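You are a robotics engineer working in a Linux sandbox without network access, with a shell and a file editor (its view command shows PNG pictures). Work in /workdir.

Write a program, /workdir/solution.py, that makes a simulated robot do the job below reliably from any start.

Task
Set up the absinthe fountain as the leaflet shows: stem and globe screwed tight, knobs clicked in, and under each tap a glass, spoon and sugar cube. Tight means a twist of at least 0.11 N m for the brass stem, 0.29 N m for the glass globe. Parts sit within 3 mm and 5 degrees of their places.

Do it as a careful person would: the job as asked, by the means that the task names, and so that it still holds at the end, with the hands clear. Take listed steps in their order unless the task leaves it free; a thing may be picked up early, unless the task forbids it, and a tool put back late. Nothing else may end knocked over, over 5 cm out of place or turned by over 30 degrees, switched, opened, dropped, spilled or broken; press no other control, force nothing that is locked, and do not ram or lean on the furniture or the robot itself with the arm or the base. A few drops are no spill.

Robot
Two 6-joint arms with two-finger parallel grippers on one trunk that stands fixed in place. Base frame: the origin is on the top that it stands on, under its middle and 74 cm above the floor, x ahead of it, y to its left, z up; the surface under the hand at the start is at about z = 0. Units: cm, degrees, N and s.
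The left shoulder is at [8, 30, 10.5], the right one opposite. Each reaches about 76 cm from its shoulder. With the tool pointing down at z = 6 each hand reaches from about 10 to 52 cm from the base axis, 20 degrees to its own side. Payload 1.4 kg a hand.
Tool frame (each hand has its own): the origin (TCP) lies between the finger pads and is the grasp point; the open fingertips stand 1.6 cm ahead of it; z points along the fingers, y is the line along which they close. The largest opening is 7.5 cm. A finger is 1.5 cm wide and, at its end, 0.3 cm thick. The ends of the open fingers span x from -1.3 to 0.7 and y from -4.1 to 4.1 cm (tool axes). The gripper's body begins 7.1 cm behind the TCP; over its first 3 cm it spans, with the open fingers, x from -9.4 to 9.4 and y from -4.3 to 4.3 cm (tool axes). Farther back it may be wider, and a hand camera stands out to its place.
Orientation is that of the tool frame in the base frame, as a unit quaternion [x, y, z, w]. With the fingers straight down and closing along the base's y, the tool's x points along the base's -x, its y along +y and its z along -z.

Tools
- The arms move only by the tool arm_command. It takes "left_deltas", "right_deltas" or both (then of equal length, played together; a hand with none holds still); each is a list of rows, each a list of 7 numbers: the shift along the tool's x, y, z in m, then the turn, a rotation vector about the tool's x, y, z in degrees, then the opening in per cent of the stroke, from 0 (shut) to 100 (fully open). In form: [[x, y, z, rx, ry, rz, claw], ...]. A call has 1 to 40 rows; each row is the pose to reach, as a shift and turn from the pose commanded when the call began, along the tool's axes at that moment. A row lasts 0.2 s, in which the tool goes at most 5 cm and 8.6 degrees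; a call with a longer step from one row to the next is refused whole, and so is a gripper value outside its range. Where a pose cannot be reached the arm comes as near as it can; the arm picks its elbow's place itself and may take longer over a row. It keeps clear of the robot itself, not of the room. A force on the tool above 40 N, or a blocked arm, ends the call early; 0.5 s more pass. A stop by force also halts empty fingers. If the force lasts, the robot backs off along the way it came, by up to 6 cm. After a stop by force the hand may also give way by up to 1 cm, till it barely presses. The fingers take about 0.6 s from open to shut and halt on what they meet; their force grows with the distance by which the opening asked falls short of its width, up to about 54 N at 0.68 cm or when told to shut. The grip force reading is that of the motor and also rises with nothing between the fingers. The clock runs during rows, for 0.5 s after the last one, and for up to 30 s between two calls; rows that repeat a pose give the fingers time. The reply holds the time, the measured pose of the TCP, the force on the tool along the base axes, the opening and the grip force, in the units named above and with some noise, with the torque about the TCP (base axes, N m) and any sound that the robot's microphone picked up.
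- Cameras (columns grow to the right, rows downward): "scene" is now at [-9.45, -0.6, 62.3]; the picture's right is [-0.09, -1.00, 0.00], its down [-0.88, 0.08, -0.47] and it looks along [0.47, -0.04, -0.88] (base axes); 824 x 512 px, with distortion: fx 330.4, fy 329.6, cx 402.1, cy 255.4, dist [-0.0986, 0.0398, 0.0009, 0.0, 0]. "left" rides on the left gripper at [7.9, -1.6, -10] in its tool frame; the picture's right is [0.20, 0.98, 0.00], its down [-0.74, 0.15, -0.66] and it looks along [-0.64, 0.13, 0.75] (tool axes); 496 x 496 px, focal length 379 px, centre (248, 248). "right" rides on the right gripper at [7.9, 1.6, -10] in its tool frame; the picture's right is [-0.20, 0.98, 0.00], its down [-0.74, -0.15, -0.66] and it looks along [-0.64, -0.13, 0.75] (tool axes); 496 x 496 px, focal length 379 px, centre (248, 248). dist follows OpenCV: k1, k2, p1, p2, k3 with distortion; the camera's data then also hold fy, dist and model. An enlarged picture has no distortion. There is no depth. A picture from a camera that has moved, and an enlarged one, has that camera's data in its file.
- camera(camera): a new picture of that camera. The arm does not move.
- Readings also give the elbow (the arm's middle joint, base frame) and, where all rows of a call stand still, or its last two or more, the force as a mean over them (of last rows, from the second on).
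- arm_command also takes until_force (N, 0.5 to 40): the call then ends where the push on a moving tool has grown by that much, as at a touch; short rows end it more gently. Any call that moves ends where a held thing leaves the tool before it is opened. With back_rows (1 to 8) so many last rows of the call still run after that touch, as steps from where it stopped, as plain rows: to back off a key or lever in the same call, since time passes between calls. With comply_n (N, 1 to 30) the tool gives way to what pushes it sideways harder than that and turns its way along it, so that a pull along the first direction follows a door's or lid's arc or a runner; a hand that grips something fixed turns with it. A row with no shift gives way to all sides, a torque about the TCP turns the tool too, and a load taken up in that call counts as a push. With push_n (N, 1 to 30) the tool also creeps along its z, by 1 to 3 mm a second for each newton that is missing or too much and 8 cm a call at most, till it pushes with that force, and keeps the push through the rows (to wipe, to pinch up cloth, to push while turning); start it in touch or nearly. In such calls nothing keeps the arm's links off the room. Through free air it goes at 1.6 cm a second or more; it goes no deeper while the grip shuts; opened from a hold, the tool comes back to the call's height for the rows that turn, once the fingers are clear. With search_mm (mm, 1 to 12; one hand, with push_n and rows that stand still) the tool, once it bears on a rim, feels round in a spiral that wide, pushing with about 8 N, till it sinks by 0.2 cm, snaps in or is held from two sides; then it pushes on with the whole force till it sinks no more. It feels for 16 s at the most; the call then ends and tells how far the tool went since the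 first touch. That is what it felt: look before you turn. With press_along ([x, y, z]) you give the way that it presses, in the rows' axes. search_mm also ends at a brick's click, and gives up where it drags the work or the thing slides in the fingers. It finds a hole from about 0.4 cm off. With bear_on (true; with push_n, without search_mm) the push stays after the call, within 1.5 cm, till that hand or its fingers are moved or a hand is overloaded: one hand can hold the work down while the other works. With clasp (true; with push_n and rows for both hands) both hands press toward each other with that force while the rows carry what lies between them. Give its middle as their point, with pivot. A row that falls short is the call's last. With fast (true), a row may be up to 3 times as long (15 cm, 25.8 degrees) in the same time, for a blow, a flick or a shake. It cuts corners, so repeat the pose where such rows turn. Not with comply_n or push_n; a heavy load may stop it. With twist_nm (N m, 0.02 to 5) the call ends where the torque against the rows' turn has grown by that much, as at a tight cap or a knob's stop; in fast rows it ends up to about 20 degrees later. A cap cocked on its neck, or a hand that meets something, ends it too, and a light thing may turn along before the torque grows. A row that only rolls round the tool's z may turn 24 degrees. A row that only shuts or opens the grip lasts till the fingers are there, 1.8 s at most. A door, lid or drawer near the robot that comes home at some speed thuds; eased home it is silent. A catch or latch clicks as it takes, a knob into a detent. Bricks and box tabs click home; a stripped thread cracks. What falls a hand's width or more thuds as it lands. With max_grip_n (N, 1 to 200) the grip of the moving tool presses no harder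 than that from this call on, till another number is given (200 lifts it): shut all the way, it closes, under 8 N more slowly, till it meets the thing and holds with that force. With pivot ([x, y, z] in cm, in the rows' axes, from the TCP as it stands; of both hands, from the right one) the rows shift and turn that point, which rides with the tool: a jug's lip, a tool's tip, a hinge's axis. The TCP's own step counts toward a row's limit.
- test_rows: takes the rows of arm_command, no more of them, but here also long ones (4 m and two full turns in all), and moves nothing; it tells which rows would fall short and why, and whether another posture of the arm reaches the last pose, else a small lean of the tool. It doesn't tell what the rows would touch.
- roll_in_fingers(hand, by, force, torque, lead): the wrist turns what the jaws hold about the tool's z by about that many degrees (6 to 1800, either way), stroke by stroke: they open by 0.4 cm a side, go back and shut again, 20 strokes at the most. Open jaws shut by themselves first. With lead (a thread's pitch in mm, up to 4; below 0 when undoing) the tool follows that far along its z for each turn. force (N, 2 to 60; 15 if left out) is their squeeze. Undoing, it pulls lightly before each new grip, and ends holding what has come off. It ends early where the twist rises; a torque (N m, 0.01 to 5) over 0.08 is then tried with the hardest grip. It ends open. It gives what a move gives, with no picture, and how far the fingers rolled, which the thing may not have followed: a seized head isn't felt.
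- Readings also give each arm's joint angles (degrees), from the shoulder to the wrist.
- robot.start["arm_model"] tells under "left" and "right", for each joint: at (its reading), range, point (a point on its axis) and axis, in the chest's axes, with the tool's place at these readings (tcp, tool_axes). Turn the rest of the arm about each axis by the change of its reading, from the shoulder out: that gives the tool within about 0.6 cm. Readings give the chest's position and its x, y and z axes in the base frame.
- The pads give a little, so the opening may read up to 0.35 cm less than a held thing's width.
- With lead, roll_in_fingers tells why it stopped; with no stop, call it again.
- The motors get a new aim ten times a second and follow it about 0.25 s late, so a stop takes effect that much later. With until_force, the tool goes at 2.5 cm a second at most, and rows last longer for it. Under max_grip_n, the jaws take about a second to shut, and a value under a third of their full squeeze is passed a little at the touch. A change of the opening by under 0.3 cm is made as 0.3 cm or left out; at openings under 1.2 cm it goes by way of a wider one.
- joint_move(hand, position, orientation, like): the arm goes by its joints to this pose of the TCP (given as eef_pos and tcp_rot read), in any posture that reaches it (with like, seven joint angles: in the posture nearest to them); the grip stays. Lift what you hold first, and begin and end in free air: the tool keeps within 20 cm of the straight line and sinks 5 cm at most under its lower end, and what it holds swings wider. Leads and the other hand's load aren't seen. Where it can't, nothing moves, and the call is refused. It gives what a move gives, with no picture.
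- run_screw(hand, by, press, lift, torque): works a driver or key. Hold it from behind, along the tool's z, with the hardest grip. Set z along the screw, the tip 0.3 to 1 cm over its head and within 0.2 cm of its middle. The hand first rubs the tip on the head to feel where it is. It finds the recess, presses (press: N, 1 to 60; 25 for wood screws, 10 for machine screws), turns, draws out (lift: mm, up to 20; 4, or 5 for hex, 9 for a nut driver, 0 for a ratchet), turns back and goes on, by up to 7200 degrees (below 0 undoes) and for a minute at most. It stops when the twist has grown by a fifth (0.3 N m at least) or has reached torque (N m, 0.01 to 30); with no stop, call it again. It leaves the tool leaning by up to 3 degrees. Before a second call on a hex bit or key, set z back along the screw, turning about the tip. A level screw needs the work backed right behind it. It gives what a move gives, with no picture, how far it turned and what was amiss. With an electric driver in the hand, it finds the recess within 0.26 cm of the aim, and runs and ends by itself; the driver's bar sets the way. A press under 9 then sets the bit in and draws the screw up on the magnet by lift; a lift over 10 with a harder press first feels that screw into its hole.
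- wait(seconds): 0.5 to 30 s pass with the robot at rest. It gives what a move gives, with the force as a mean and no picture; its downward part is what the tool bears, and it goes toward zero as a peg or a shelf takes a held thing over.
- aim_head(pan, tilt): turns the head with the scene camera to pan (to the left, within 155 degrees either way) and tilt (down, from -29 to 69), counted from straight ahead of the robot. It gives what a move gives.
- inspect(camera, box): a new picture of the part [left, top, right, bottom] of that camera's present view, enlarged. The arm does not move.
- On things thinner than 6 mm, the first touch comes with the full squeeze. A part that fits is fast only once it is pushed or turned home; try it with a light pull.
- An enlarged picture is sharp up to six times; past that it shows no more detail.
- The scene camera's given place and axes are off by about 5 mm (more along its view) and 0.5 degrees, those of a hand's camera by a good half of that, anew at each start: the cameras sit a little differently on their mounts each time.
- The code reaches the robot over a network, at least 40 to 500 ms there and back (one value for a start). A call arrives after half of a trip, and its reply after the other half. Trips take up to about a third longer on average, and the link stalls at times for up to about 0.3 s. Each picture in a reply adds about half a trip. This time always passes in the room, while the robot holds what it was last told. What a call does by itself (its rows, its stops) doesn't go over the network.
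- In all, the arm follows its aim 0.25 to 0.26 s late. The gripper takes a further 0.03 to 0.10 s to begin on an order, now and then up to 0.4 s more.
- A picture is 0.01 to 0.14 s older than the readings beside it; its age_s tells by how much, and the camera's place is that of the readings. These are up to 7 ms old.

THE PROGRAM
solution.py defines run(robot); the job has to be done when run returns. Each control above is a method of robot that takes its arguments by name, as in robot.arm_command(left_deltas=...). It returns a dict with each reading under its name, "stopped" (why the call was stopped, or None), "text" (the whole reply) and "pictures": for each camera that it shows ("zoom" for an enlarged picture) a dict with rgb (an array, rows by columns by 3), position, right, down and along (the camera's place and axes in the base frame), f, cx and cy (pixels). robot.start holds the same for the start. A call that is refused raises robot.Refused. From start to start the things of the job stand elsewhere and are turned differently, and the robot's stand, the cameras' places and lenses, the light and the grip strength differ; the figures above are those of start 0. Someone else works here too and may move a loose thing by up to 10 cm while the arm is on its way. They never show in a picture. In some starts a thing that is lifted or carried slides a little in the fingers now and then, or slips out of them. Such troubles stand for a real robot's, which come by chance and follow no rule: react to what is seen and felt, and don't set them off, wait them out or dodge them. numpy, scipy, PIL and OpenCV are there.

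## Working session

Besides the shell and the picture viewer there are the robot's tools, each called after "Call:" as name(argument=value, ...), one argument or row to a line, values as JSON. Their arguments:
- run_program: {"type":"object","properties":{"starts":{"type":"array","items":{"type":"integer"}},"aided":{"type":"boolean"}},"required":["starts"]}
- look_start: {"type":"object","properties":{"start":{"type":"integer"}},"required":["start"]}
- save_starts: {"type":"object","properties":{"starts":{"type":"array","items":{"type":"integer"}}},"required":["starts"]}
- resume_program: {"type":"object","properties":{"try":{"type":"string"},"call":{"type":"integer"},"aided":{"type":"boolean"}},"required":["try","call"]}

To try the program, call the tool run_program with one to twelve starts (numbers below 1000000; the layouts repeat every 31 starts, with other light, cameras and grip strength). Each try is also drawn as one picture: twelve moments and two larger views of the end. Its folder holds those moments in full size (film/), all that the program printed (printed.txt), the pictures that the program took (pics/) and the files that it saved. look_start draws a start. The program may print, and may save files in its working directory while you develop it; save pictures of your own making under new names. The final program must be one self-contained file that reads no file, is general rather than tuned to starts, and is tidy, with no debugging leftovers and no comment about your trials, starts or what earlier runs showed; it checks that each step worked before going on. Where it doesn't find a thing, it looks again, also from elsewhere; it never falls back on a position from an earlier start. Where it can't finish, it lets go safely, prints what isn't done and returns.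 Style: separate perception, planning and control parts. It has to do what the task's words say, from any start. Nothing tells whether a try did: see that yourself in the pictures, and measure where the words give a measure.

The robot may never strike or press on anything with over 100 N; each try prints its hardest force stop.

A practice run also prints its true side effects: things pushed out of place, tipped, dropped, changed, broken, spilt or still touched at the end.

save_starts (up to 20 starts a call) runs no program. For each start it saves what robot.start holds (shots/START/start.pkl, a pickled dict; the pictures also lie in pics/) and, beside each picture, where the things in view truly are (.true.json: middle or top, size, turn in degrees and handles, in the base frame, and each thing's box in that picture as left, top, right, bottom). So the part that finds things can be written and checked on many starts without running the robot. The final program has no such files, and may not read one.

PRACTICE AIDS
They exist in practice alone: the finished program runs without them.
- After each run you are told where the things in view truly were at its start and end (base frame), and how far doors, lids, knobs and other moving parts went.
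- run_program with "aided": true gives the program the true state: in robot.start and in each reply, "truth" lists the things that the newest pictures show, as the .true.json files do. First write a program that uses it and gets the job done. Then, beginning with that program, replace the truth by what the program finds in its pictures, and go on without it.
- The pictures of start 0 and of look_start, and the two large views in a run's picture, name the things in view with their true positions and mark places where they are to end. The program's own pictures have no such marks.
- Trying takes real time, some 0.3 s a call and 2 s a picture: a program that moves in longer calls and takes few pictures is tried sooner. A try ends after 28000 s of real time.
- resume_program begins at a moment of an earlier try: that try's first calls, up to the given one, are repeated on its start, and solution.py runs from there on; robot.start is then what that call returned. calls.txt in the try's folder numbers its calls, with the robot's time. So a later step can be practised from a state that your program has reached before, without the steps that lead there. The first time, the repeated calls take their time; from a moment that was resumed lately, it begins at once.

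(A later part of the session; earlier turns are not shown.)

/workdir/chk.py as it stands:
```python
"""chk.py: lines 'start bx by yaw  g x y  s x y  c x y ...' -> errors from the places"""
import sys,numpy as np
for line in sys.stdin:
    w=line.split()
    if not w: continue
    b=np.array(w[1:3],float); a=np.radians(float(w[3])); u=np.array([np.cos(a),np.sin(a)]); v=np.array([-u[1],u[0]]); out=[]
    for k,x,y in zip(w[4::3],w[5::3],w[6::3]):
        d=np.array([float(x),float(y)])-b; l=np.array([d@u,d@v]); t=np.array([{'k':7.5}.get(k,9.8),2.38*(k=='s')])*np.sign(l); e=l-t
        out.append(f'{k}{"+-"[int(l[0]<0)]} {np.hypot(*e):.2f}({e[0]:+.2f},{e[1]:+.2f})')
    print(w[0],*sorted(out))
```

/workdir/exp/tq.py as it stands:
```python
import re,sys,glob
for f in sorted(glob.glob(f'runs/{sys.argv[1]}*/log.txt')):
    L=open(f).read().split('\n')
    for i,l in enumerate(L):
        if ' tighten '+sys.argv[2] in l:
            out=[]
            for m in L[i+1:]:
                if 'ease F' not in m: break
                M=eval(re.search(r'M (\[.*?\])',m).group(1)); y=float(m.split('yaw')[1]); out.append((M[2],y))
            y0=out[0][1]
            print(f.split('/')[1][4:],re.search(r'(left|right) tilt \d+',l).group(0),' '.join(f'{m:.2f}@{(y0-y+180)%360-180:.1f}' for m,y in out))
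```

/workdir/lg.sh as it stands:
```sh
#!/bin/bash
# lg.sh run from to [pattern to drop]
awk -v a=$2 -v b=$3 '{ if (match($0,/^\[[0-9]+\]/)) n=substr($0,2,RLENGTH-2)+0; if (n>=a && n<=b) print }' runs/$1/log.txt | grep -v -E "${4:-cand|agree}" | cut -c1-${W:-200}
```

```bash
cd /workdir; python chk.py <<'E'
151 24.8 9.3 164.3 g 15.4 11.8 s 14.7 9.6 c 15.4 11.8 g 34.3 6.7 s 33.4 4.3 c 34.0 6.6 k 32.0 7.3 k 17.6 11.3
152 32.0 -7.6 -88.3 g 32.2 -17.4 s 29.7 -17.4 c 32.2 -17.3 g 31.7 2.2 s 29.3 2.1 c 31.7 2.2 k 32.1 -15.1 k 31.9 -0.1
153 22.0 -16.5 109 g 25.2 -25.7 s 21.1 -6.4 c 18.8 -7.3 g 18.9 -7.3 s 27.5 -24.8 c 25.2 -25.6 k 24.4 -23.6 k 19.5 -9.4
154 31.1 3.5 -85 g 32.0 -6.3 s 29.5 -6.4 c 32.0 -6.2 g 30.3 13.2 s 27.8 13.0 c 30.2 13.3 k 31.8 -3.9 k 30.3 11.0
155 24.1 -12.0 123 g 18.8 -3.8 s 16.8 -5.0 c 29.2 -20.2 g 29.3 -20.2 s 27.4 -21.5 c 18.7 -3.7 k 20.0 -5.7 k 28.2 -18.3
156 23.9 -1.8 86 g 24.6 7.9 s 27.1 7.8 c 24.5 8.0 g 23.3 -11.6 s 25.7 -11.8 c 23.3 -11.6 k 23.4 -9.3 k 24.4 5.7
157 31.5 11.7 -94 g 30.9 1.8 s 33.2 1.8 c 32.1 21.4 g 32.1 21.3 s 34.5 21.3 c 30.8 2.0 k 31.1 4.2 k 32.0 19.1
158 32.7 -6.1 -89 g 32.8 -15.8 s 35.4 -15.8 c 32.5 3.7 g 32.5 3.7 s 34.9 3.8 c 33.0 -15.9 k 32.9 -13.7 k 32.5 1.3
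159 20.0 -7.5 108 g 23.2 -16.7 s 25.5 -16.1 c 23.1 -16.9 g 17.0 1.8 s 19.2 2.6 c 16.9 1.8 k 22.5 -14.6 k 17.6 -0.5
160 31.8 24.4 -94 g 31.1 14.6 s 33.5 14.4 c 31.1 14.5 g 32.5 34.0 s 35.0 33.9 c 32.6 34.1 k 31.2 16.9 k 32.4 31.9
E
python exp/tq.py 072 globe; W=170 ./lg.sh 072_start153 647 760 'cand|agree|revise|park|look_in' | head -90
```

```text
151 c+ 0.16(-0.07,+0.14) c- 0.24(+0.21,+0.11) g+ 0.16(-0.07,+0.14) g- 0.08(-0.05,-0.07) k+ 0.04(-0.03,+0.02) k- 0.04(+0.03,-0.02) s+ 0.06(+0.00,+0.06) s- 0.20(+0.17,+0.11)
152 c+ 0.13(-0.10,-0.09) c- 0.01(-0.00,-0.01) g+ 0.09(+0.00,-0.09) g- 0.01(-0.00,-0.01) k+ 0.12(-0.00,-0.12) k- 0.12(+0.00,+0.12) s+ 0.22(-0.07,-0.21) s- 0.04(+0.02,-0.03)
153 c+ 0.07(-0.06,+0.03) c- 0.17(+0.15,-0.06) g+ 0.11(-0.09,-0.06) g- 0.07(+0.06,-0.03) k+ 0.06(+0.03,+0.05) k- 0.04(+0.01,+0.04) s+ 0.07(+0.04,-0.06) s- 0.20(+0.16,-0.12)
154 c+ 0.08(-0.06,+0.05) c- 0.06(-0.04,-0.04) g+ 0.06(+0.04,+0.04) g- 0.08(+0.07,+0.05) k+ 0.09(-0.07,+0.05) k- 0.15(-0.04,-0.14) s+ 0.11(-0.08,-0.08) s- 0.09(+0.05,-0.08)
155 c+ 0.10(+0.10,+0.01) c- 0.24(+0.15,+0.19) g+ 0.04(-0.04,-0.02) g- 0.14(+0.09,+0.10) k+ 0.02(+0.02,+0.01) k- 0.02(-0.02,-0.01) s+ 0.08(+0.05,-0.07) s- 0.04(+0.04,+0.03)
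156 c+ 0.09(+0.02,+0.09) c- 0.09(-0.02,-0.09) g+ 0.08(-0.07,-0.02) g- 0.09(-0.02,-0.09) k+ 0.03(+0.02,+0.02) k- 0.03(-0.02,-0.02) s+ 0.14(-0.00,-0.14) s- 0.12(-0.05,-0.11)
157 c+ 0.08(-0.07,-0.02) c- 0.11(+0.08,-0.08) g+ 0.15(+0.12,+0.09) g- 0.19(+0.18,-0.07) k+ 0.12(+0.01,+0.12) k- 0.08(+0.08,-0.02) s+ 0.04(-0.04,+0.01) s- 0.06(+0.01,-0.06)
158 c+ 0.13(+0.00,+0.13) c- 0.03(-0.00,-0.03) g+ 0.12(-0.10,-0.07) g- 0.03(-0.00,-0.03) k+ 0.12(+0.10,+0.07) k- 0.12(+0.10,-0.07) s+ 0.16(-0.05,+0.15) s- 0.06(-0.06,-0.01)
159 c+ 0.07(+0.00,+0.07) c- 0.11(-0.10,-0.04) g+ 0.03(-0.03,-0.02) g- 0.21(+0.06,-0.20) k+ 0.16(-0.10,+0.12) k- 0.19(-0.03,-0.18) s+ 0.06(+0.05,+0.02) s- 0.21(-0.08,-0.19)
160 c+ 0.12(+0.12,-0.01) c- 0.14(+0.07,+0.12) g+ 0.03(+0.02,-0.01) g- 0.18(+0.17,+0.03) k+ 0.08(+0.02,-0.08) k- 0.08(-0.02,+0.08) s+ 0.06(+0.06,+0.01) s- 0.18(+0.10,+0.15)
start151 right tilt 56 0.10@0.0 0.15@0.3 0.11@0.6 0.16@1.3 0.16@2.0 0.17@2.9 0.16@4.3 0.27@5.7 0.20@7.2 0.29@8.6 0.25@10.2 0.36@11.9 0.40@13.8 0.37@16.0 0.45@18.4 0.60@21.1 0.94@23.9 0.27@23.2
start152 left tilt 64 -0.02@0.0 0.07@0.2 0.12@0.5 0.14@0.5 0.12@0.9 0.15@1.0 0.15@1.6 0.23@1.9 0.16@2.6 0.16@3.5 0.24@5.0 0.22@6.2 0.25@7.5 0.21@9.4 0.26@11.2 0.34@13.5 0.41@16.2 0.47@19.1 0.74@21.6 0.61@24.4 0.22@23.6
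start153 left tilt 72 0.02@0.0 0.11@0.1 0.11@0.3 0.12@0.7 0.19@1.3 0.19@2.3 0.21@3.3 0.21@4.7 0.20@5.9 0.16@7.2 0.29@8.6 0.32@10.6 0.39@12.7 0.40@14.7 0.48@17.3 0.57@19.7 0.64@22.0 0.34@21.3
start154 right tilt 64 -0.09@0.0 0.02@0.2 0.09@0.2 0.07@0.2 0.08@0.3 0.11@0.5 0.09@0.9 0.08@1.4 0.11@1.9 0.13@3.1 0.18@4.2 0.14@5.5 0.15@7.5 0.13@9.9 0.14@12.7 0.21@15.7 0.31@19.1 0.37@22.4 0.47@26.3 0.58@29.6 0.69@33.2 0.37@32.7
start155 left tilt 56 0.05@0.0 -0.04@0.1 0.02@0.1 0.11@0.2 0.09@0.6 0.12@1.2 0.15@1.8 0.12@2.7 0.22@3.8 0.22@5.4 0.28@7.4 0.28@9.3 0.30@11.6 0.38@14.4 0.48@17.0 0.56@19.8 0.69@22.5 0.42@21.9
start156 left tilt 64 -0.08@0.0 0.13@0.4 0.15@0.8 0.09@1.1 0.10@1.7 0.18@2.3 0.16@3.1 0.25@3.9 0.31@5.0 0.24@6.5 0.25@7.6 0.30@9.2 0.29@10.9 0.38@12.7 0.40@15.1 0.54@17.4 0.44@20.2 0.51@23.2 0.52@26.4 0.36@30.6 0.26@36.2 0.73@40.2 0.83@43.8 0.40@42.8
start157 right tilt 64 -0.04@0.0 0.01@0.1 0.09@0.1 0.08@0.4 0.04@0.7 0.12@1.0 0.16@1.5 0.11@2.2 0.20@3.0 0.10@4.3 0.26@6.1 0.21@7.8 0.29@9.9 0.31@12.1 0.41@14.5 0.50@17.0 0.61@19.7 0.66@22.5 0.23@21.9
start158 left tilt 64 -0.11@0.0 0.09@0.1 0.08@0.5 0.14@0.9 0.12@1.4 0.12@2.0 0.16@2.6 0.19@3.5 0.18@4.8 0.15@6.2 0.17@7.9 0.18@9.5 0.28@11.4 0.30@13.3 0.31@15.2 0.38@17.5 0.69@19.9 0.53@22.6 0.63@25.3 0.83@27.9 0.30@27.0
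start159 left tilt 64 0.10@0.0 0.27@0.1 0.19@0.5 0.18@0.7 0.19@1.3 0.16@2.0 0.21@3.2 0.22@4.4 0.21@6.0 0.27@7.7 0.32@9.5 0.41@11.8 0.47@14.0 0.50@16.2 0.59@18.7 0.74@21.0 0.37@20.3
start160 right tilt 80 0.14@0.0 0.16@0.0 0.19@0.2 0.18@0.8 0.22@1.6 0.22@2.1 0.20@2.9 0.24@4.2 0.42@5.3 0.19@6.5 0.32@8.4 0.23@10.1 0.35@12.1 0.36@14.2 0.44@16.3 0.55@18.6 0.66@20.9 0.18@20.6
[647]    fit 2.5s base 0.84/0.00 mv 0.01,0.1; stem 0.61/0.61 mv 0.03,0.2; glass 0.54/0.54 mv 0.07,0.2; glass 0.70/0.00 mv 0.01,0.1; spoon 0.76/0.00 mv 0.03,0.5; spoon 0.7
[647]
        REVIEW
        stem [-0.04 -0.    0.02]0.2
        glass [-0.01 -0.05 -0.01]0.3
        glass [-0.12 -0.15 -0.01]0.3
        spoon [ 0.   -0.14  0.03]0.7
        spoon [-0.06 -0.1   0.03]0.4
        cube [ 0.02 -0.03  0.01]1.4
        cube [-0.13 -0.06  0.  ]0.4
        crossarm [-0.02 -0.04  0.1 ]0.3
        knob [-0.03 -0.02  0.1 ]0.0
        knob [-0.03 -0.06  0.19]0.0
[647] == PLACE globe cpu 175
[648] take globe[47.8 19.3  5.6] left tilt 60 at [-0.4  0.1 10.8]
[648] reach globe[47.8 19.3  5.6] left tilt 60 at [-0.4  0.1 10.8] 
[653]    fit 0.3s globe 0.61/0.61 mv 1.07,2.6; tool [ 0.05 -0.09  0.02  0.08 -0.21 -0.07]
[660]    width 5.1
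[661]       OFF [-1.06  0.31 -2.28] dq [ 0.1  1.   1.4  1.9  0.1 -0.1] globe
[661]   ^ Setback at fill>insert>bring>take>glide
[661] SETBACK the left hand did not get there
[661] rise left 3.00
[664]    fit 0.3s globe 0.66/0.50 mv 0.19,0.4; tool [ 0.01 -0.01  0.01  0.05 -0.05 -0.09]
[664]    fit 0.2s globe 0.42/0.64 mv 0.27,1.1; tool [ 0.02 -0.01  0.02 -0.01  0.26  0.04]
[664] == PLACE globe cpu 176
[664] carry left goal[ 21.  -16.5  19.5]
[665] line_up left goal[ 21.  -16.5  19.5] 1.15 
[669]    fit 0.8s base 0.75/0.00 mv 0.01,0.2; stem 0.70/0.00 mv 0.08,0.2; crossarm 0.70/0.00 mv 0.05,0.1; globe 0.64/0.50 mv 0.71,0.7; tool [ 0.49 -0.07 -0.18 -0.14  0.4 
[669]    fit 0.3s base 0.00/0.76 mv 0.01,0.1; stem 0.00/0.58 mv 0.05,0.2; crossarm 0.00/0.64 mv 0.03,0.1; globe 0.56/0.00 mv 0.66,3.3; tool [0. 0. 0. 0. 0. 0.]
[676]    fit 0.6s base 0.74/0.00 mv 0.01,0.0; stem 0.76/0.00 mv 0.05,0.1; crossarm 0.71/0.00 mv 0.01,0.1; globe 0.62/0.50 mv 0.47,0.5; tool [ 0.32 -0.11 -0.06 -0.1   0.28
[676]    fit 0.3s base 0.00/0.75 mv 0.00,0.0; stem 0.00/0.75 mv 0.04,0.1; crossarm 0.00/0.61 mv 0.02,0.1; globe 0.57/0.00 mv 0.69,3.3; tool [ 0.  0. -0. -0. -0. -0.]
[683]    fit 0.8s base 0.73/0.00 mv 0.01,0.0; stem 0.72/0.00 mv 0.02,0.0; crossarm 0.70/0.00 mv 0.00,0.1; globe 0.62/0.50 mv 0.29,0.5; tool [ 0.22 -0.17  0.01 -0.08  0.21
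[683]    fit 0.5s base 0.00/0.73 mv 0.00,0.0; stem 0.00/0.73 mv 0.01,0.0; crossarm 0.00/0.66 mv 0.01,0.1; globe 0.55/0.00 mv 0.63,3.2; tool [ 0.  0. -0. -0.  0.  0.]
[690]    fit 0.7s base 0.73/0.00 mv 0.00,0.0; stem 0.72/0.00 mv 0.01,0.0; crossarm 0.72/0.00 mv 0.01,0.0; globe 0.63/0.50 mv 0.31,0.5; tool [ 0.16 -0.06  0.01 -0.13  0.08
[690]    fit 0.3s base 0.00/0.73 mv 0.00,0.0; stem 0.00/0.72 mv 0.00,0.0; crossarm 0.00/0.69 mv 0.00,0.0; globe 0.57/0.00 mv 0.65,3.2; tool [ 0.  0.  0. -0.  0. -0.]
[694]    fit 1.0s base 0.71/0.00 mv 0.00,0.0; stem 0.76/0.00 mv 0.01,0.0; crossarm 0.70/0.00 mv 0.00,0.0; globe 0.63/0.52 mv 0.39,0.6; tool [ 0.1   0.02  0.01 -0.15  0.1 
[694]    fit 0.5s base 0.00/0.71 mv 0.00,0.0; stem 0.00/0.76 mv 0.01,0.0; crossarm 0.00/0.70 mv 0.01,0.0; globe 0.43/0.60 mv 0.35,0.8; tool [ 0.16  0.06 -0.09 -0.17  0.42
[694] feel_in left goal[ 21.1 -16.5  19.6] 0.75 0.22
[701]   ^ Setback at fill>insert>feel_in
[701] SETBACK the globe did not go in
[702]       ease F [-0.7, 1.2, -4.1] M [-0.06, -0.04, 0.03] tcp [ 20.81 -16.58  30.8 ] yaw 18.1
[702] rise left 3.00
[705]    fit 0.3s globe 0.63/0.47 mv 0.29,0.5; tool [ 0.08 -0.   -0.02 -0.13  0.08  0.25]
[705]    fit 0.1s globe 0.47/0.63 mv 0.29,0.5; tool [ 0.09 -0.   -0.01 -0.13  0.11  0.25]
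[705] carry left goal[48.2 20.3  0. ]
[706] set_down left goal[46. -5.  0.]
[706] line_up left goal[46. -5.  0.] 0.70  0.40
[708]    fit 0.3s globe 0.64/0.56 mv 0.27,0.2; tool [ 0.25 -0.08 -0.07  0.05 -0.06 -0.11]
[711]    fit 0.3s globe 0.60/0.59 mv 0.16,0.2; tool [ 0.12 -0.07  0.04  0.1   0.02 -0.15]
[711] lower left goal[46. -5.  0.] 0.03
[712] let_go left 
[713]       OFF [ 0.57 -0.51  1.11] dq [-0.1 -0.2 -0.1 -2.7 -0.2  0.1] globe
[715]    fit 1.3s base 0.78 mv 0.01,0.2; stem 0.61 mv 0.11,0.2; glass 0.59 mv 0.03,0.2; glass 0.69 mv 0.04,0.2; spoon 0.77 mv 0.03,0.2; spoon 0.81 mv 0.05,0.2; cube 0.63 
[715]
        REVIEW
        stem [-0.05 -0.02  0.04]0.3
        glass [-0.01 -0.03 -0.01]0.3
        glass [-0.11 -0.13 -0.01]0.3
        spoon [ 0.   -0.14  0.03]0.6
        spoon [-0.06 -0.09  0.03]0.4
        cube [ 0.01 -0.02  0.01]1.0
        cube [-0.13 -0.04  0.  ]0.8
        crossarm [-0.   -0.03  0.11]0.4
        knob [-0.01  0.01  0.13]0.0
        knob [-0.01 -0.07  0.14]0.0
[715] == PLACE globe cpu 191
[716] take globe[46.  -5.   5.6] left tilt 80 at [-0.5 -0.1 10.6]
[716] reach globe[46.  -5.   5.6] left tilt 80 at [-0.5 -0.1 10.6] 
[719]    fit 0.3s globe 0.55/0.64 mv 0.31,1.8; tool [-0.29  0.01 -0.13 -0.05 -0.56  0.2 ]
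[724]    width 5.17
[725]       OFF [-0.36  0.21 -2.24] dq [-0.1  1.5  0.6  1.2  0.  -0.1] globe
[726]       OFF [-0.29  0.33 -1.27] dq [ 0.1  0.3  0.3  2.   0.1 -0.1] globe
[729]    fit 0.3s globe 0.65/0.56 mv 0.06,0.7; tool [ 0.02 -0.15  0.04  0.01 -0.16  0.29]
[729] carry left goal[ 21.  -16.5  19.6]
[730] line_up left goal[ 21.  -16.5  19.6] 1.15 
[732]    fit 0.6s base 0.75/0.00 mv 0.01,0.0; stem 0.69/0.00 mv 0.07,0.0; crossarm 0.74/0.00 mv 0.01,0.1; globe 0.59/0.00 mv 0.26,0.9; tool [ 0.03  0.15 -0.13 -0.03 -0.03
[732]    fit 0.3s base 0.00/0.75 mv 0.01,0.0; stem 0.00/0.69 mv 0.08,0.0; crossarm 0.00/0.74 mv 0.01,0.1; globe 0.38/0.60 mv 0.22,1.0; tool [ 0.06  0.2  -0.16 -0.07 -0.  
[739]    fit 0.7s base 0.71/0.00 mv 0.00,0.0; stem 0.67/0.00 mv 0.04,0.0; crossarm 0.70/0.00 mv 0.01,0.1; globe 0.56/0.00 mv 0.13,1.0; tool [ 0.04  0.02 -0.04  0.   -0.03
[739]    fit 0.3s base 0.00/0.71 mv 0.00,0.0; stem 0.00/0.67 mv 0.04,0.0; crossarm 0.00/0.70 mv 0.01,0.1; globe 0.42/0.57 mv 0.14,1.0; tool [ 0.07 -0.05 -0.04  0.02 -0.1 
[746]    fit 0.5s base 0.72/0.00 mv 0.00,0.0; stem 0.70/0.00 mv 0.02,0.0; crossarm 0.70/0.00 mv 0.00,0.0; globe 0.57/0.00 mv 0.17,1.1; tool [ 0.04  0.03 -0.04 -0.01 -0.03
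[746]    fit 0.3s base 0.00/0.72 mv 0.00,0.0; stem 0.00/0.70 mv 0.02,0.0; crossarm 0.00/0.71 mv 0.00,0.0; globe 0.37/0.57 mv 0.13,1.0; tool [ 0.07 -0.02 -0.03 -0.   -0.18
[746] feel_in left goal[ 21.1 -16.5  19.6] 0.75 0.22
[749]       ease F [0.1, -1.5, -1.0] M [0.08, 0.03, 0.01] tcp [ 20.97 -16.11  30.41] yaw 18.7
[749] let_go left
[750]       OFF [ 0.03 -0.21  2.07] dq [-0.1 -0.7 -0.3 -3.2  0.   0.4] globe
[751] screw globe[ 21.1 -16.5  25. ] 0.55 
[751] reach globe[ 21.1 -16.5  25. ] left tilt 72 at [ 0.3  0.1 10.6] 
[754]    fit 0.6s base 0.68/0.00 mv 0.00,0.0; stem 0.64/0.00 mv 0.00,0.0; crossarm 0.65/0.00 mv 0.00,0.0; globe 0.58/0.64 mv 0.37,0.2; tool [-0.37  0.03 -0.15 -0.02 -0.53
[759]    width 5.17
```

```bash
cd /workdir; cat src/10_geometry.py src/20_shapes.py
```

```text
# ------------------------------------------------------------------------------------------------
# Geometry
# ------------------------------------------------------------------------------------------------

UP = np.array([0.0, 0.0, 1.0])


def spin(axis, degrees):
    """4x4 turn about coordinate axis 0, 1 or 2; an array of angles gives an array of turns."""
    angle = np.radians(degrees)
    i, j = (axis + 1) % 3, (axis + 2) % 3
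    T = np.zeros(np.shape(angle) + (4, 4))
    T[..., axis, axis] = T[..., 3, 3] = 1
    T[..., i, i] = T[..., j, j] = np.cos(angle)
    T[..., j, i] = np.sin(angle)
    T[..., i, j] = -np.sin(angle)
    return T


def rot_x(degrees):
    return spin(0, degrees)


def rot_y(degrees):
    return spin(1, degrees)


def rot_z(degrees):
    return spin(2, degrees)


def shift(x, y, z):
    T = np.zeros(np.broadcast(x, y, z).shape + (4, 4)) + np.eye(4)
    T[..., 0, 3], T[..., 1, 3], T[..., 2, 3] = x, y, z
    return T


def pose_of(rotation, position):
    T = np.eye(4)
    T[:3, :3], T[:3, 3] = rotation, position
    return T


def inverse(T):
    return np.linalg.inv(T)


def apply(T, points):
    """Carries points by one pose or by a stack of poses."""
    points = np.asarray(points, float)
    if T.ndim == 2:
        return points @ T[:3, :3].T + T[:3, 3]
    return points @ np.swapaxes(T[..., :3, :3], -1, -2) + T[..., None, :3, 3]


def from_twist(twist):
    """Pose from a shift and a rotation vector in radians."""
    return pose_of(cv2.Rodrigues(np.array(twist[3:], float))[0], twist[:3])


def to_twist(T):
    return np.concatenate([T[:3, 3], Rotation.from_matrix(T[:3, :3]).as_rotvec()])


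def gap(A, B):
    """Distance and angle between two poses."""
    cosine = (np.sum(A[:3, :3] * B[:3, :3]) - 1) / 2
    return norm(A[:3, 3] - B[:3, 3]), math.degrees(math.acos(min(1.0, max(-1.0, cosine))))


def norm(v):
    return np.linalg.norm(v, axis=-1)


def unit(v):
    v = np.asarray(v, float)
    return v / np.maximum(norm(v), 1e-12)[..., None]


def wrap(degrees, period=360):
    return (degrees + period / 2) % period - period / 2


def heading(v):
    return math.degrees(math.atan2(v[1], v[0]))


def lean(T):
    """Angle between a pose's z axis and the vertical."""
    return math.degrees(math.acos(min(1.0, max(-1.0, T[2, 2]))))


def straight(A, B, step=2.0, turn=6.0):
    """Poses along the straight way from A (left out) to B."""
    twist = to_twist(inverse(A) @ B)
    count = int(max(norm(twist[:3]) / step, math.degrees(norm(twist[3:])) / turn)) + 1
    return [A @ from_twist(twist * i / count) for i in range(1, count + 1)]


# ------------------------------------------------------------------------------------------------
# Shapes
# ------------------------------------------------------------------------------------------------

# How the inside of an outline differs from what lies round it, as weights on log(R, G, B).
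# Without weights it may be lighter or darker.
TINTS = {
    "none": (0.0, 0.0, 0.0),
    "brass": (0.45, 0.45, -0.9),
    "green": (-0.75, 0.85, -0.1),
    "white": (0.0, 0.35, 0.65),
    "sugar": (0.0, 0.0, 0.0),
    "steel": (-0.7, 0.1, 0.9),
    "clear": (-0.8, 0.0, 0.8),
    "dark": (-0.6, -0.4, -0.1),
    "wood": (0.7, 0.4, -0.4),
}
TINT_INDEX = {name: i for i, name in enumerate(TINTS)}
TINT_TABLE = np.array(list(TINTS.values()))
COMPASS = unit([way for way in itertools.product((-1, 0, 1), repeat=3) if any(way)])


class Convex:
    """A convex solid, kept as half spaces."""

    def __init__(self, points, clear=False):
        hull, self.clear = ConvexHull(points), clear
        self.corners = hull.points[hull.vertices]
        self.planes = np.unique(hull.equations.round(4), axis=0)
        bevels = np.column_stack([COMPASS, -(self.corners @ COMPASS.T).max(0)])
        self.bevelled = np.vstack([self.planes, bevels]).T
        self.centre = (self.corners.min(0) + self.corners.max(0)) / 2
        self.radius = norm(self.corners - self.centre).max()

    def hides(self, points, eye):
        """Which of the points lie behind this solid as seen from the eye."""
        rays = eye - points
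        along = np.clip(((self.centre - points) * rays).sum(1) / (rays * rays).sum(1), 0, 1)
        hidden = norm(points + along[:, None] * rays - self.centre) < self.radius
        if hidden.any():
            height = points[hidden] @ self.planes[:, :3].T + self.planes[:, 3] + 0.03
            rate = rays[hidden] @ self.planes[:, :3].T
            rate[np.abs(rate) < 1e-9] = 1e-9
            enter = np.where(rate < 0, -height / rate, 0).max(1)
            leave = np.where(rate > 0, -height / rate, 1).min(1)
            hidden[hidden] = np.maximum(enter, 0) < np.minimum(leave, 1)
        return hidden


def box_corners(x, y, z):
    return np.array(list(itertools.product(x, y, z)), float)


def rod(a, b, radius, far_radius=None, sides=10):
    """Corners of a many-sided rod from a to b."""
    a, b = np.array(a, float), np.array(b, float)
    axis = unit(b - a)
    u = unit(np.cross(axis, [1, 0, 0] if abs(axis[0]) < 0.9 else [0, 1, 0]))
    angle = np.arange(sides) * 2 * np.pi / sides
    ring = np.outer(np.cos(angle), u) + np.outer(np.sin(angle), np.cross(axis, u))
    return np.vstack([a + radius * ring, b + (radius if far_radius is None else far_radius) * ring])


class Shape:
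    """A rigid shape: its edges, its turned surfaces and the convex solids that fill it."""

    def __init__(self, spacing=0.12):
        self.spacing = spacing
        self.edges = np.zeros((0, 14))   # point, tangent, two face normals, tint, kind
        self.lathes = []
        self.solids = []

    def _add_edges(self, points, tangent, first, second, tint, kind):
        columns = [np.broadcast_to(c, points.shape) for c in (points, tangent, first, second)]
        tail = np.broadcast_to([TINT_INDEX[tint], kind], (len(points), 2))
        self.edges = np.vstack([self.edges, np.hstack(columns + [tail])])

    def _add_line(self, a, b, first, second, tint, kind):
        count = round(norm(b - a) / self.spacing)
        if count:
            share = (np.arange(count)[:, None] + 0.5) / count
            self._add_edges(a + share * (b - a), unit(b - a), first, second, tint, kind)

    def solid(self, points, clear=False):
        self.solids.append(Convex(points, clear))
        return self

    def lathe(self, profile, tint, at=np.eye(4), filled=True, ends=True):
        """A turned surface. The (radius, height) profile runs upward along the outside."""
        profile = np.array(profile, float)
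        self.lathes.append((profile, at, TINT_INDEX[tint]))
        steps = unit(np.diff(profile, axis=0))
        normals = np.column_stack([steps[:, 1], -steps[:, 0]])
        for i in range(1, len(profile) - 1) if ends else ():
            (radius, height), before, after = profile[i], normals[i - 1], normals[i]
            convex = before[0] * after[1] - before[1] * after[0] > 0
            sharp = before @ after < math.cos(math.radians(50))
            angle = np.linspace(0, 2 * np.pi, max(12, int(6.3 * radius / self.spacing)), False)
            out = np.column_stack([np.cos(angle), np.sin(angle), 0 * angle])
            turned = [v @ at[:3, :3].T for v in (np.cross(UP, out), before[0] * out + before[1] * UP,
                                                 after[0] * out + after[1] * UP)]
            if convex or sharp:
                self._add_edges(apply(at, radius * out + height * UP), *turned, tint,
                                convex + 2 * sharp)
        for (r0, z0), (r1, z1) in zip(profile, profile[1:]) if filled else ():
            if z1 > z0 + 0.05:
                self.solid(apply(at, rod([0, 0, z0], [0, 0, z1], max(r0, 0.01), max(r1, 0.01), 12)), tint == "clear")
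        return self

    def plate(self, outline, low, high, tint):
        """A flat piece with a counter-clockwise outline, or a slot with a clockwise one."""
        ring = np.column_stack([outline, np.zeros(len(outline))])
        sides = np.cross(unit(np.roll(ring, -1, 0) - ring), UP)
        for a, b, side, before in zip(ring, np.roll(ring, -1, 0), sides, np.roll(sides, 1, 0)):
            self._add_line(a + high * UP, b + high * UP, side, UP, tint, 3)
            self._add_line(a + low * UP, b + low * UP, side, -UP, tint, 3)
            self._add_line(a + low * UP, a + high * UP, side, before, tint, 3)
        return self

    def block(self, points, tint):
        """The convex body round the points."""
        hull = ConvexHull(points)
        for i, (corners, others) in enumerate(zip(hull.simplices, hull.neighbors)):
            for k, j in enumerate(others):
                first, second = hull.equations[i, :3], hull.equations[j, :3]
                if j > i and first @ second < 0.9999:
                    a, b = hull.points[np.delete(corners, k)]
                    self._add_line(a, b, first, second, tint, 1 + 2 * (first @ second < 0.6))
        return self.solid(points)

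    def loft(self, sections, tint):
        """A body through counter-clockwise cross sections, given from its root to its free end."""
        sections = np.array(sections, float)
        for low, high in zip(sections, sections[1:]):
            across = np.roll(low + high, -1, 0) - (low + high)
            sides = unit(np.cross(across, high - low + np.roll(high - low, -1, 0)))
            for a, b, side, before in zip(low, high, sides, np.roll(sides, 1, 0)):
                self._add_line(a, b, side, before, tint, 1)
            self.solid(np.vstack([low, high]))
        for a, b, side in zip(high, np.roll(high, -1, 0), sides):
            self._add_line(a, b, side, UP, tint, 1)
        return self

    def corners(self):
        return np.vstack([solid.corners for solid in self.solids])

    def bounds(self):
        return np.array([self.corners.min(0), self.corners.max(0)])

    def skin(self):
        """Points spread thinly through the shape."""
        points = np.vstack([self.corners] + [(s.corners[:, None] * k + s.corners * (1 - k)).reshape(-1, 3)
                                             for s in self.solids for k in (0.25, 0.5)])
        cell = max(0.8, min(self.bounds[1] - self.bounds[0]) / 4)
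        return points[np.unique(np.round(points / cell), axis=0, return_index=True)[1]]

    def distance(self, points):
        """From points to the shape; never more than the true distance, and below zero inside."""
        return np.min([(points @ s.bevelled[:3] + s.bevelled[3]).max(-1) for s in self.solids], 0)

    def outline(self, eye):
        """Edges as seen from the eye: points, tangents, outward ways, tints, and which are rims."""
        e = self.edges
        sight = eye - e[:, :3]
        first, second = (sight * e[:, 6:9]).sum(1) > 0, (sight * e[:, 9:12]).sum(1) > 0
        rim = (first != second) & (e[:, 13] % 2 == 1)
        keep = rim | (first & second & (e[:, 13] >= 2))
        e = e[keep]
        rows = [np.column_stack([e[:, :6], e[:, 6:9] + e[:, 9:12], e[:, 12], rim[keep]])]
        for profile, at, tint in self.lathes:
            x, y, z = apply(inverse(at), eye)
            for a, b in zip(profile, profile[1:]):
                count = round(norm(b - a) / self.spacing)
                nr, nz = unit([b[1] - a[1], a[0] - b[0]])
                if not count or nr < 0.05:
                    continue
                cosine = (a[0] - nz / nr * (z - a[1])) / max(math.hypot(x, y), 1e-6)
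                for side in (1, -1) if abs(cosine) < 1 else ():
                    angle = math.atan2(y, x) + side * math.acos(cosine)
                    plane = np.array([[math.cos(angle), math.sin(angle), 0], UP]) @ at[:3, :3].T
                    row = np.empty((count, 11))
                    share = (np.arange(count)[:, None] + 0.5) / count
                    row[:, :3] = (a + share * (b - a)) @ plane + at[:3, 3]
                    row[:, 3:] = [*(unit(b - a) @ plane), *(np.array([nr, nz]) @ plane), tint, 1]
                    rows.append(row)
        return np.vstack(rows)


def mirrored(half):
    """Counter-clockwise outline from its right half, given from the bottom up."""
    return half + [(-x, y) for x, y in reversed(half)]


def rounded_box(x, y, z, radius):
    inner = box_corners(*[(a + radius, b - radius) for a, b in (x, y, z)])
    return (inner[:, None] + radius * COMPASS).reshape(-1, 3)


SLAB_TOP, BOSS_TOP, STUD_TOP = 2.12, 4.0, 5.1  # heights on the base
RING_X = 9.8                                   # rings, from the base's middle
STEM_COLLAR, STEM_TOP = 12.25, 16.3
HUB_HEIGHT, SOCKET_X, SOCKET_TOP = 3.0, 7.5, 2.4
KNOB_PIN, KNOB_HEIGHT = 1.4, 3.6
GLASS_HEIGHT, GLOBE_HEIGHT, LID_PLUG = 10.05, 11.2, 0.7
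SPOON_THICKNESS, CUBE_SIZE = 0.2, 1.6
REST_HEIGHT, DISH_FLOOR = 1.6, 0.4


def base_shape():
    top = SLAB_TOP
    shape = Shape(0.2).block(rounded_box((-14, 14), (-5.75, 5.75), (0.3, top), 0.2), "white")
    shape.lathe([(0, top), (3.58, top), (3.58, 2.4), (1.82, 3.18), (1.6, BOSS_TOP), (0, BOSS_TOP)], "brass")
    shape.lathe([(0.35, BOSS_TOP), (0.35, STUD_TOP), (0, STUD_TOP)], "brass")
    for x in (-RING_X, RING_X):
        shape.lathe([(2.9, top), (3.2, top), (3.2, 2.5), (2.9, 2.5), (2.9, top), (3.2, top)], "brass",
                    shift(x, 0, 0), filled=False)
    return shape


def stem_shape():
    return Shape().lathe([(0, 0), (1.58, 0), (1.49, 1.35), (0.89, 2.25), (1.22, 5.1), (1.21, 9.5),
                          (0.88, 11.05), (1.47, 11.77), (1.47, STEM_COLLAR), (0.58, STEM_COLLAR),
                          (0.58, 15.1), (0.36, 15.25), (0.36, STEM_TOP), (0, STEM_TOP)], "brass")


def crossarm_shape():
    shape = Shape().lathe([(0, 0), (1.64, 0), (1.64, HUB_HEIGHT), (0.61, HUB_HEIGHT), (0.61, 2.5)], "brass")
    for turn in (rot_z(0), rot_z(180)):
        shape.lathe([(0, 0.2), (0.55, 0.2), (0.99, 0.6), (0.99, SOCKET_TOP), (0.46, SOCKET_TOP),
                     (0.46, 2)], "brass", turn @ shift(SOCKET_X, 0, 0))
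        tube = turn @ shift(0, 0, 1.2) @ rot_y(90)
        shape.lathe([(0.48, 1.6), (0.48, SOCKET_X - 1)], "brass", tube, ends=False)
        shape.lathe([(0.28, SOCKET_X + 1), (0.28, 9.5)], "brass", tube, ends=False)
        shape.lathe([(0, 0.25), (0.28, 0.25), (0.28, 0.9)], "brass", turn @ shift(RING_X, 0, 0))
    return shape


def knob_shape():
    shape = Shape(0.06)
    shape.lathe([(0, 0), (0.28, 0), (0.38, 0.17), (0.38, KNOB_PIN), (0.78, KNOB_PIN), (0.78, 1.8),
                 (0.7, 1.8)], "brass")
    return shape.lathe([(0.7, 1.8), (0.87, 2.15), (0.86, 3.3), (0.65, 3.55), (0, KNOB_HEIGHT)], "green")


def glass_shape():
    return Shape().lathe([(0, 0), (2.48, 0), (2.48, 0.3), (0.76, 0.92), (0.72, 2.5), (1.18, 3.3),
                          (1.87, 4.1), (2.1, 5.5), (2.5, 7.8), (2.9, GLASS_HEIGHT),
                          (0, GLASS_HEIGHT)], "green")


def globe_shape():
    shape = Shape().lathe([(0, 0), (2.1, 0), (1.84, 1.6), (1.5, 1.6)], "brass")
    shape.lathe([(1.84, 1.6), (3.1, 2.2), (3.9, 2.9), (4.34, 3.6), (4.77, 5.4), (4.71, 6.3), (4.16, 7.9),
                 (3.53, 8.53), (2.75, 9.07), (2.54, 9.35), (2.54, 9.7)], "clear")
    return shape.lathe([(2.5, 9.7), (2.66, 9.7), (2.66, GLOBE_HEIGHT), (0, GLOBE_HEIGHT)], "brass")


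def lid_shape():
    return Shape(0.1).lathe([(0, 0), (2.22, 0), (2.22, LID_PLUG), (2.8, LID_PLUG), (2.8, 1.0),
                             (1.7, 1.7), (0.5, 2.1), (0.78, 2.55), (0.75, 3.5), (0.54, 3.8), (0, 3.8)],
                            "brass")


def spoon_shape():
    """The origin is under the middle of the slots; the tip points along y."""
    handle = [(0.3, -8.92), (0.54, -8.6), (0.4, -4.0)]
    blade = [(0.4, -4.0), (1.7, -3.1), (1.78, -2.7), (1.52, 2.4), (1.35, 2.8), (0.15, 4.17)]
    shape = Shape(0.1).plate(mirrored(handle + blade[1:]), 0, SPOON_THICKNESS, "steel")
    for x, y in itertools.product((-0.9, 0, 0.9), (-1.8, -0.1, 1.6)):
        slot = [(x - 0.13, y - 0.6), (x - 0.13, y + 0.6), (x + 0.13, y + 0.6), (x + 0.13, y - 0.6)]
        shape.plate(slot, SPOON_THICKNESS - 0.01, SPOON_THICKNESS, "none")
    for half in (handle, blade):
        shape.solid([(x, y, z) for x, y in mirrored(half) for z in (0, SPOON_THICKNESS)])
    return shape


def cube_shape():
    return Shape(0.08).block(box_corners((-0.78, 0.78), (-0.78, 0.78), (0.02, 1.58)), "sugar")


def rest_shape():
    shape = Shape(0.15).block(box_corners((-3.4, 3.4), (-0.5, 0.5), (0, 0.8)), "wood")
    for x in (-3.9, 3.9):
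        shape.block(box_corners((x - 0.5, x + 0.5), (-4.8, 4.8), (0, REST_HEIGHT)), "wood")
    return shape


def dish_shape():
    half = [(4.3, -3.35), (4.75, -3.2), (4.95, -2.7), (4.95, 2.7), (4.75, 3.2), (4.3, 3.35)]
    shape = Shape(0.15).plate(mirrored(half), 0.1, 0.7, "dark")
    shape.solid([(x, y, z) for x, y in mirrored(half) for z in (0.1, DISH_FLOOR)])
    for side in (1, -1):
        shape.solid(box_corners((-4.3, 4.3), (2.9 * side, 3.35 * side), (0.1, 0.7)))
        shape.solid(box_corners((4.5 * side, 4.95 * side), (-2.7, 2.7), (0.1, 0.7)))
    return shape


def leaflet_shape():
    """The board faces toward -x; the origin is under the middle of its lower edge."""
    shape = Shape(0.5).block([(x, y, z) for x, z in ((0, 0.2), (0.2, 0.1), (12.4, 26.5), (12.6, 26.4))
                              for y in (-21, 21)], "white")
    return shape.solid([(x, y, z) for x, z in ((1, 0), (19.3, 0), (13, 26)) for y in (-20.8, 20.8)])


def pick_block_shape():
    """Only its top stands out from the table."""
    shape = Shape(0.25).plate(mirrored([(10, -2.25), (10, 2.25)]), 2.5, 2.6, "wood")
    return shape.solid(box_corners((-10, 10), (-2.25, 2.25), (2.5, 2.6)))


SHAPES = {"base": base_shape(), "stem": stem_shape(), "crossarm": crossarm_shape(),
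          "knob": knob_shape(), "glass": glass_shape(), "globe": globe_shape(), "lid": lid_shape(),
          "spoon": spoon_shape(), "cube": cube_shape(), "rest": rest_shape(), "dish": dish_shape(),
          "block": Shape(0.15).block(box_corners((-5, 5), (-1.8, 1.8), (0, 2)), "wood"),
          "stand": Shape(0.3).block(box_corners((-13.5, 13.5), (-3.5, 3.5), (0, 3.2)), "dark"),
          "leaflet": leaflet_shape(), "pick block": pick_block_shape()}

# What is kept clear of round things that are larger than their outlines.
BULK = {"pick block": Shape().solid(box_corners((-10.3, 10.3), (-2.5, 2.5), (0, 2.6)))
        .solid(box_corners((-9, 9), (-1.2, 1.2), (2.6, 13.2)))}

PARTS = {"stem": 1, "glass": 2, "spoon": 2, "cube": 2, "crossarm": 1, "knob": 2, "globe": 1, "lid": 1}

# The turns about its axis that leave each thing looking the same; round things go by ten degrees.
TURNS = {kind: rot_z(np.arange(0, 360, {"stem": 10, "glass": 10, "knob": 10, "globe": 10, "lid": 10, "cube": 90,
                                        "spoon": 360, "leaflet": 360}.get(kind, 180))) for kind in SHAPES}


def resting_poses(shape, leans):
    """Poses in which a shape lies on the table, on the faces of its hull nearest to these leans."""
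    planes, poses = ConvexHull(shape.corners).equations, []
    for degrees in leans:
        down = -rot_y(degrees)[2, :3]
        down = planes[(planes[:, :3] @ down).argmax(), :3]
        pose = rot_y(math.degrees(math.atan2(math.hypot(*down[:2]), -down[2])))
        middle = apply(pose, shape.bounds.mean(0))
        poses.append(shift(-middle[0], -middle[1], -apply(pose, shape.corners)[:, 2].min()) @ pose)
    return poses


# How each thing may lie on the table; the first way is the usual one.
RESTS = {kind: [np.eye(4)] for kind in SHAPES} | {kind: resting_poses(SHAPES[kind], leans) for kind, leans in {
    "stem": (90, 0), "knob": (90,), "glass": (0, 90), "globe": (0, 60, 85, 120)}.items()}
ON_REST = shift(0, 0, REST_HEIGHT)
RESTS["spoon"].insert(0, ON_REST)

# The heights at which things lie on other things.
FLOORS = {"base": SLAB_TOP, "dish": DISH_FLOOR}

# How a spoon can lie on other things with its handle free.
PERCHES = {"glass": rot_z(range(0, 360, 20)) @ shift(0, 0, GLASS_HEIGHT),
           "rest": [rot_z(yaw) @ shift(x, 1, 0) @ ON_REST for yaw in (90, 270) for x in (-2.9, 0, 2.9)]}

# Cross sections of a finger in the tool frame: z, the two limits of x, and the two limits of y
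# counted from the gripping face.
FINGER = np.array([[-6.5, 0.78, -9.4, 0.6, 2.7], [-5, 0.78, -6.7, 0.42, 2.3], [-3, 0.79, -4.41, 0.19, 1.47],
                   [-1.5, 0.8, -3.08, 0.1, 0.8], [0, 0.76, -1.72, 0.01, 0.53], [1, 0.76, -0.85, 0, 0.34],
                   [1.6, 0.7, -0.35, 0.01, 0.28]])
OPENING = 7.5


@functools.cache
def fingers_shape(width):
    shape = Shape(0.1)
    for side in (1, -1):
        shape.loft([[(x, side * (width / 2 + y), z) for x, y in ((a, c), (a, d), (b, d), (b, c))][::side]
                    for z, a, b, c, d in FINGER[1:]], "dark")
    return shape


@functools.cache
def finger_balls(width):
    """Balls (x, y, z, radius) that fill both fingers."""
    balls = []
    for z in (1.45, 1.0, 0.5, -0.1, -0.9, -1.8, -2.9, -4.1, -5.2, -6.3):
        front, back, inner, outer = (np.interp(z, FINGER[:, 0], FINGER[:, i]) for i in range(1, 5))
        radius = (outer - inner) / 2
        for x in np.linspace(front - radius, back + radius, int((front - back) / (3.2 * radius)) + 1):
            balls += [(x, side * (width / 2 + inner + radius), z, radius) for side in (1, -1)]
    return np.array(balls)


def hand_balls(side):
    """Balls that fill the gripper's body, its motor and its camera."""
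    body = [(x, y, -7.8, 1.8) for x in (-8.2, -5.6, -3, -0.4) for y in (-4, -1.4, 1.4, 4)]
    motor = [(-4.4, 0, z, 3.6) for z in (-11.5, -14.5, -17.5, -20)] + [(-8.3, 0, -10.2, 2)]
    stalk = [(x, -0.15 * side * (x + 2), -12.3, 1.1) for x in (0.5, 2.8, 5.1)]
    return np.array(body + motor + stalk + [(8.7, -1.75 * side, -11.3, 2.5)])


PALM = Shape().solid(box_corners((-9.4, 0.9), (-5, 5), (-9, -6.2))).solid(rod((-4.4, 0, -9), (-4.4, 0, -20), 3.2))


def lens_mount_shape(side):
    shape = Shape().solid(rod((-1.6, 0, -12.5), (7, -1.5 * side, -12), 0.7))
    return shape.solid(rod((8.7, -1.75 * side, -13.2), (8.7, -1.75 * side, -9.8), 2))


# The links of an arm as rods in their own frames: link, one end, the other end, radius.
LINKS = [(1, (0, 0, 0), (0, 0, 26.4), 4.1), (2, (-6, 0, 3), (-6, 0, 24.5), 3.9),
         (2, (0, -1.7, 0), (0, 1.7, 0), 4.4), (2, (-6, -1.7, 1.5), (-6, 1.7, 1.5), 4.2),
         (3, (0, 0, 0), (0, 0, 7.4), 4.3), (3, (-4.5, 0, 6.6), (-8, 0, 7), 4.1)]
# The robot keeps its hands out of this space round an arm's foot.
GUARD = (Shape().solid(rounded_box((-7, 5), (-11.2, 11.2), (-13, -3.5), 1))
         .solid(rod((0, 0, -5), (0, 0, 5), 6, sides=16)))
PEDESTAL = Shape().solid(rod((0, 0, -10.5), (0, 0, 4), 5.5))
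```

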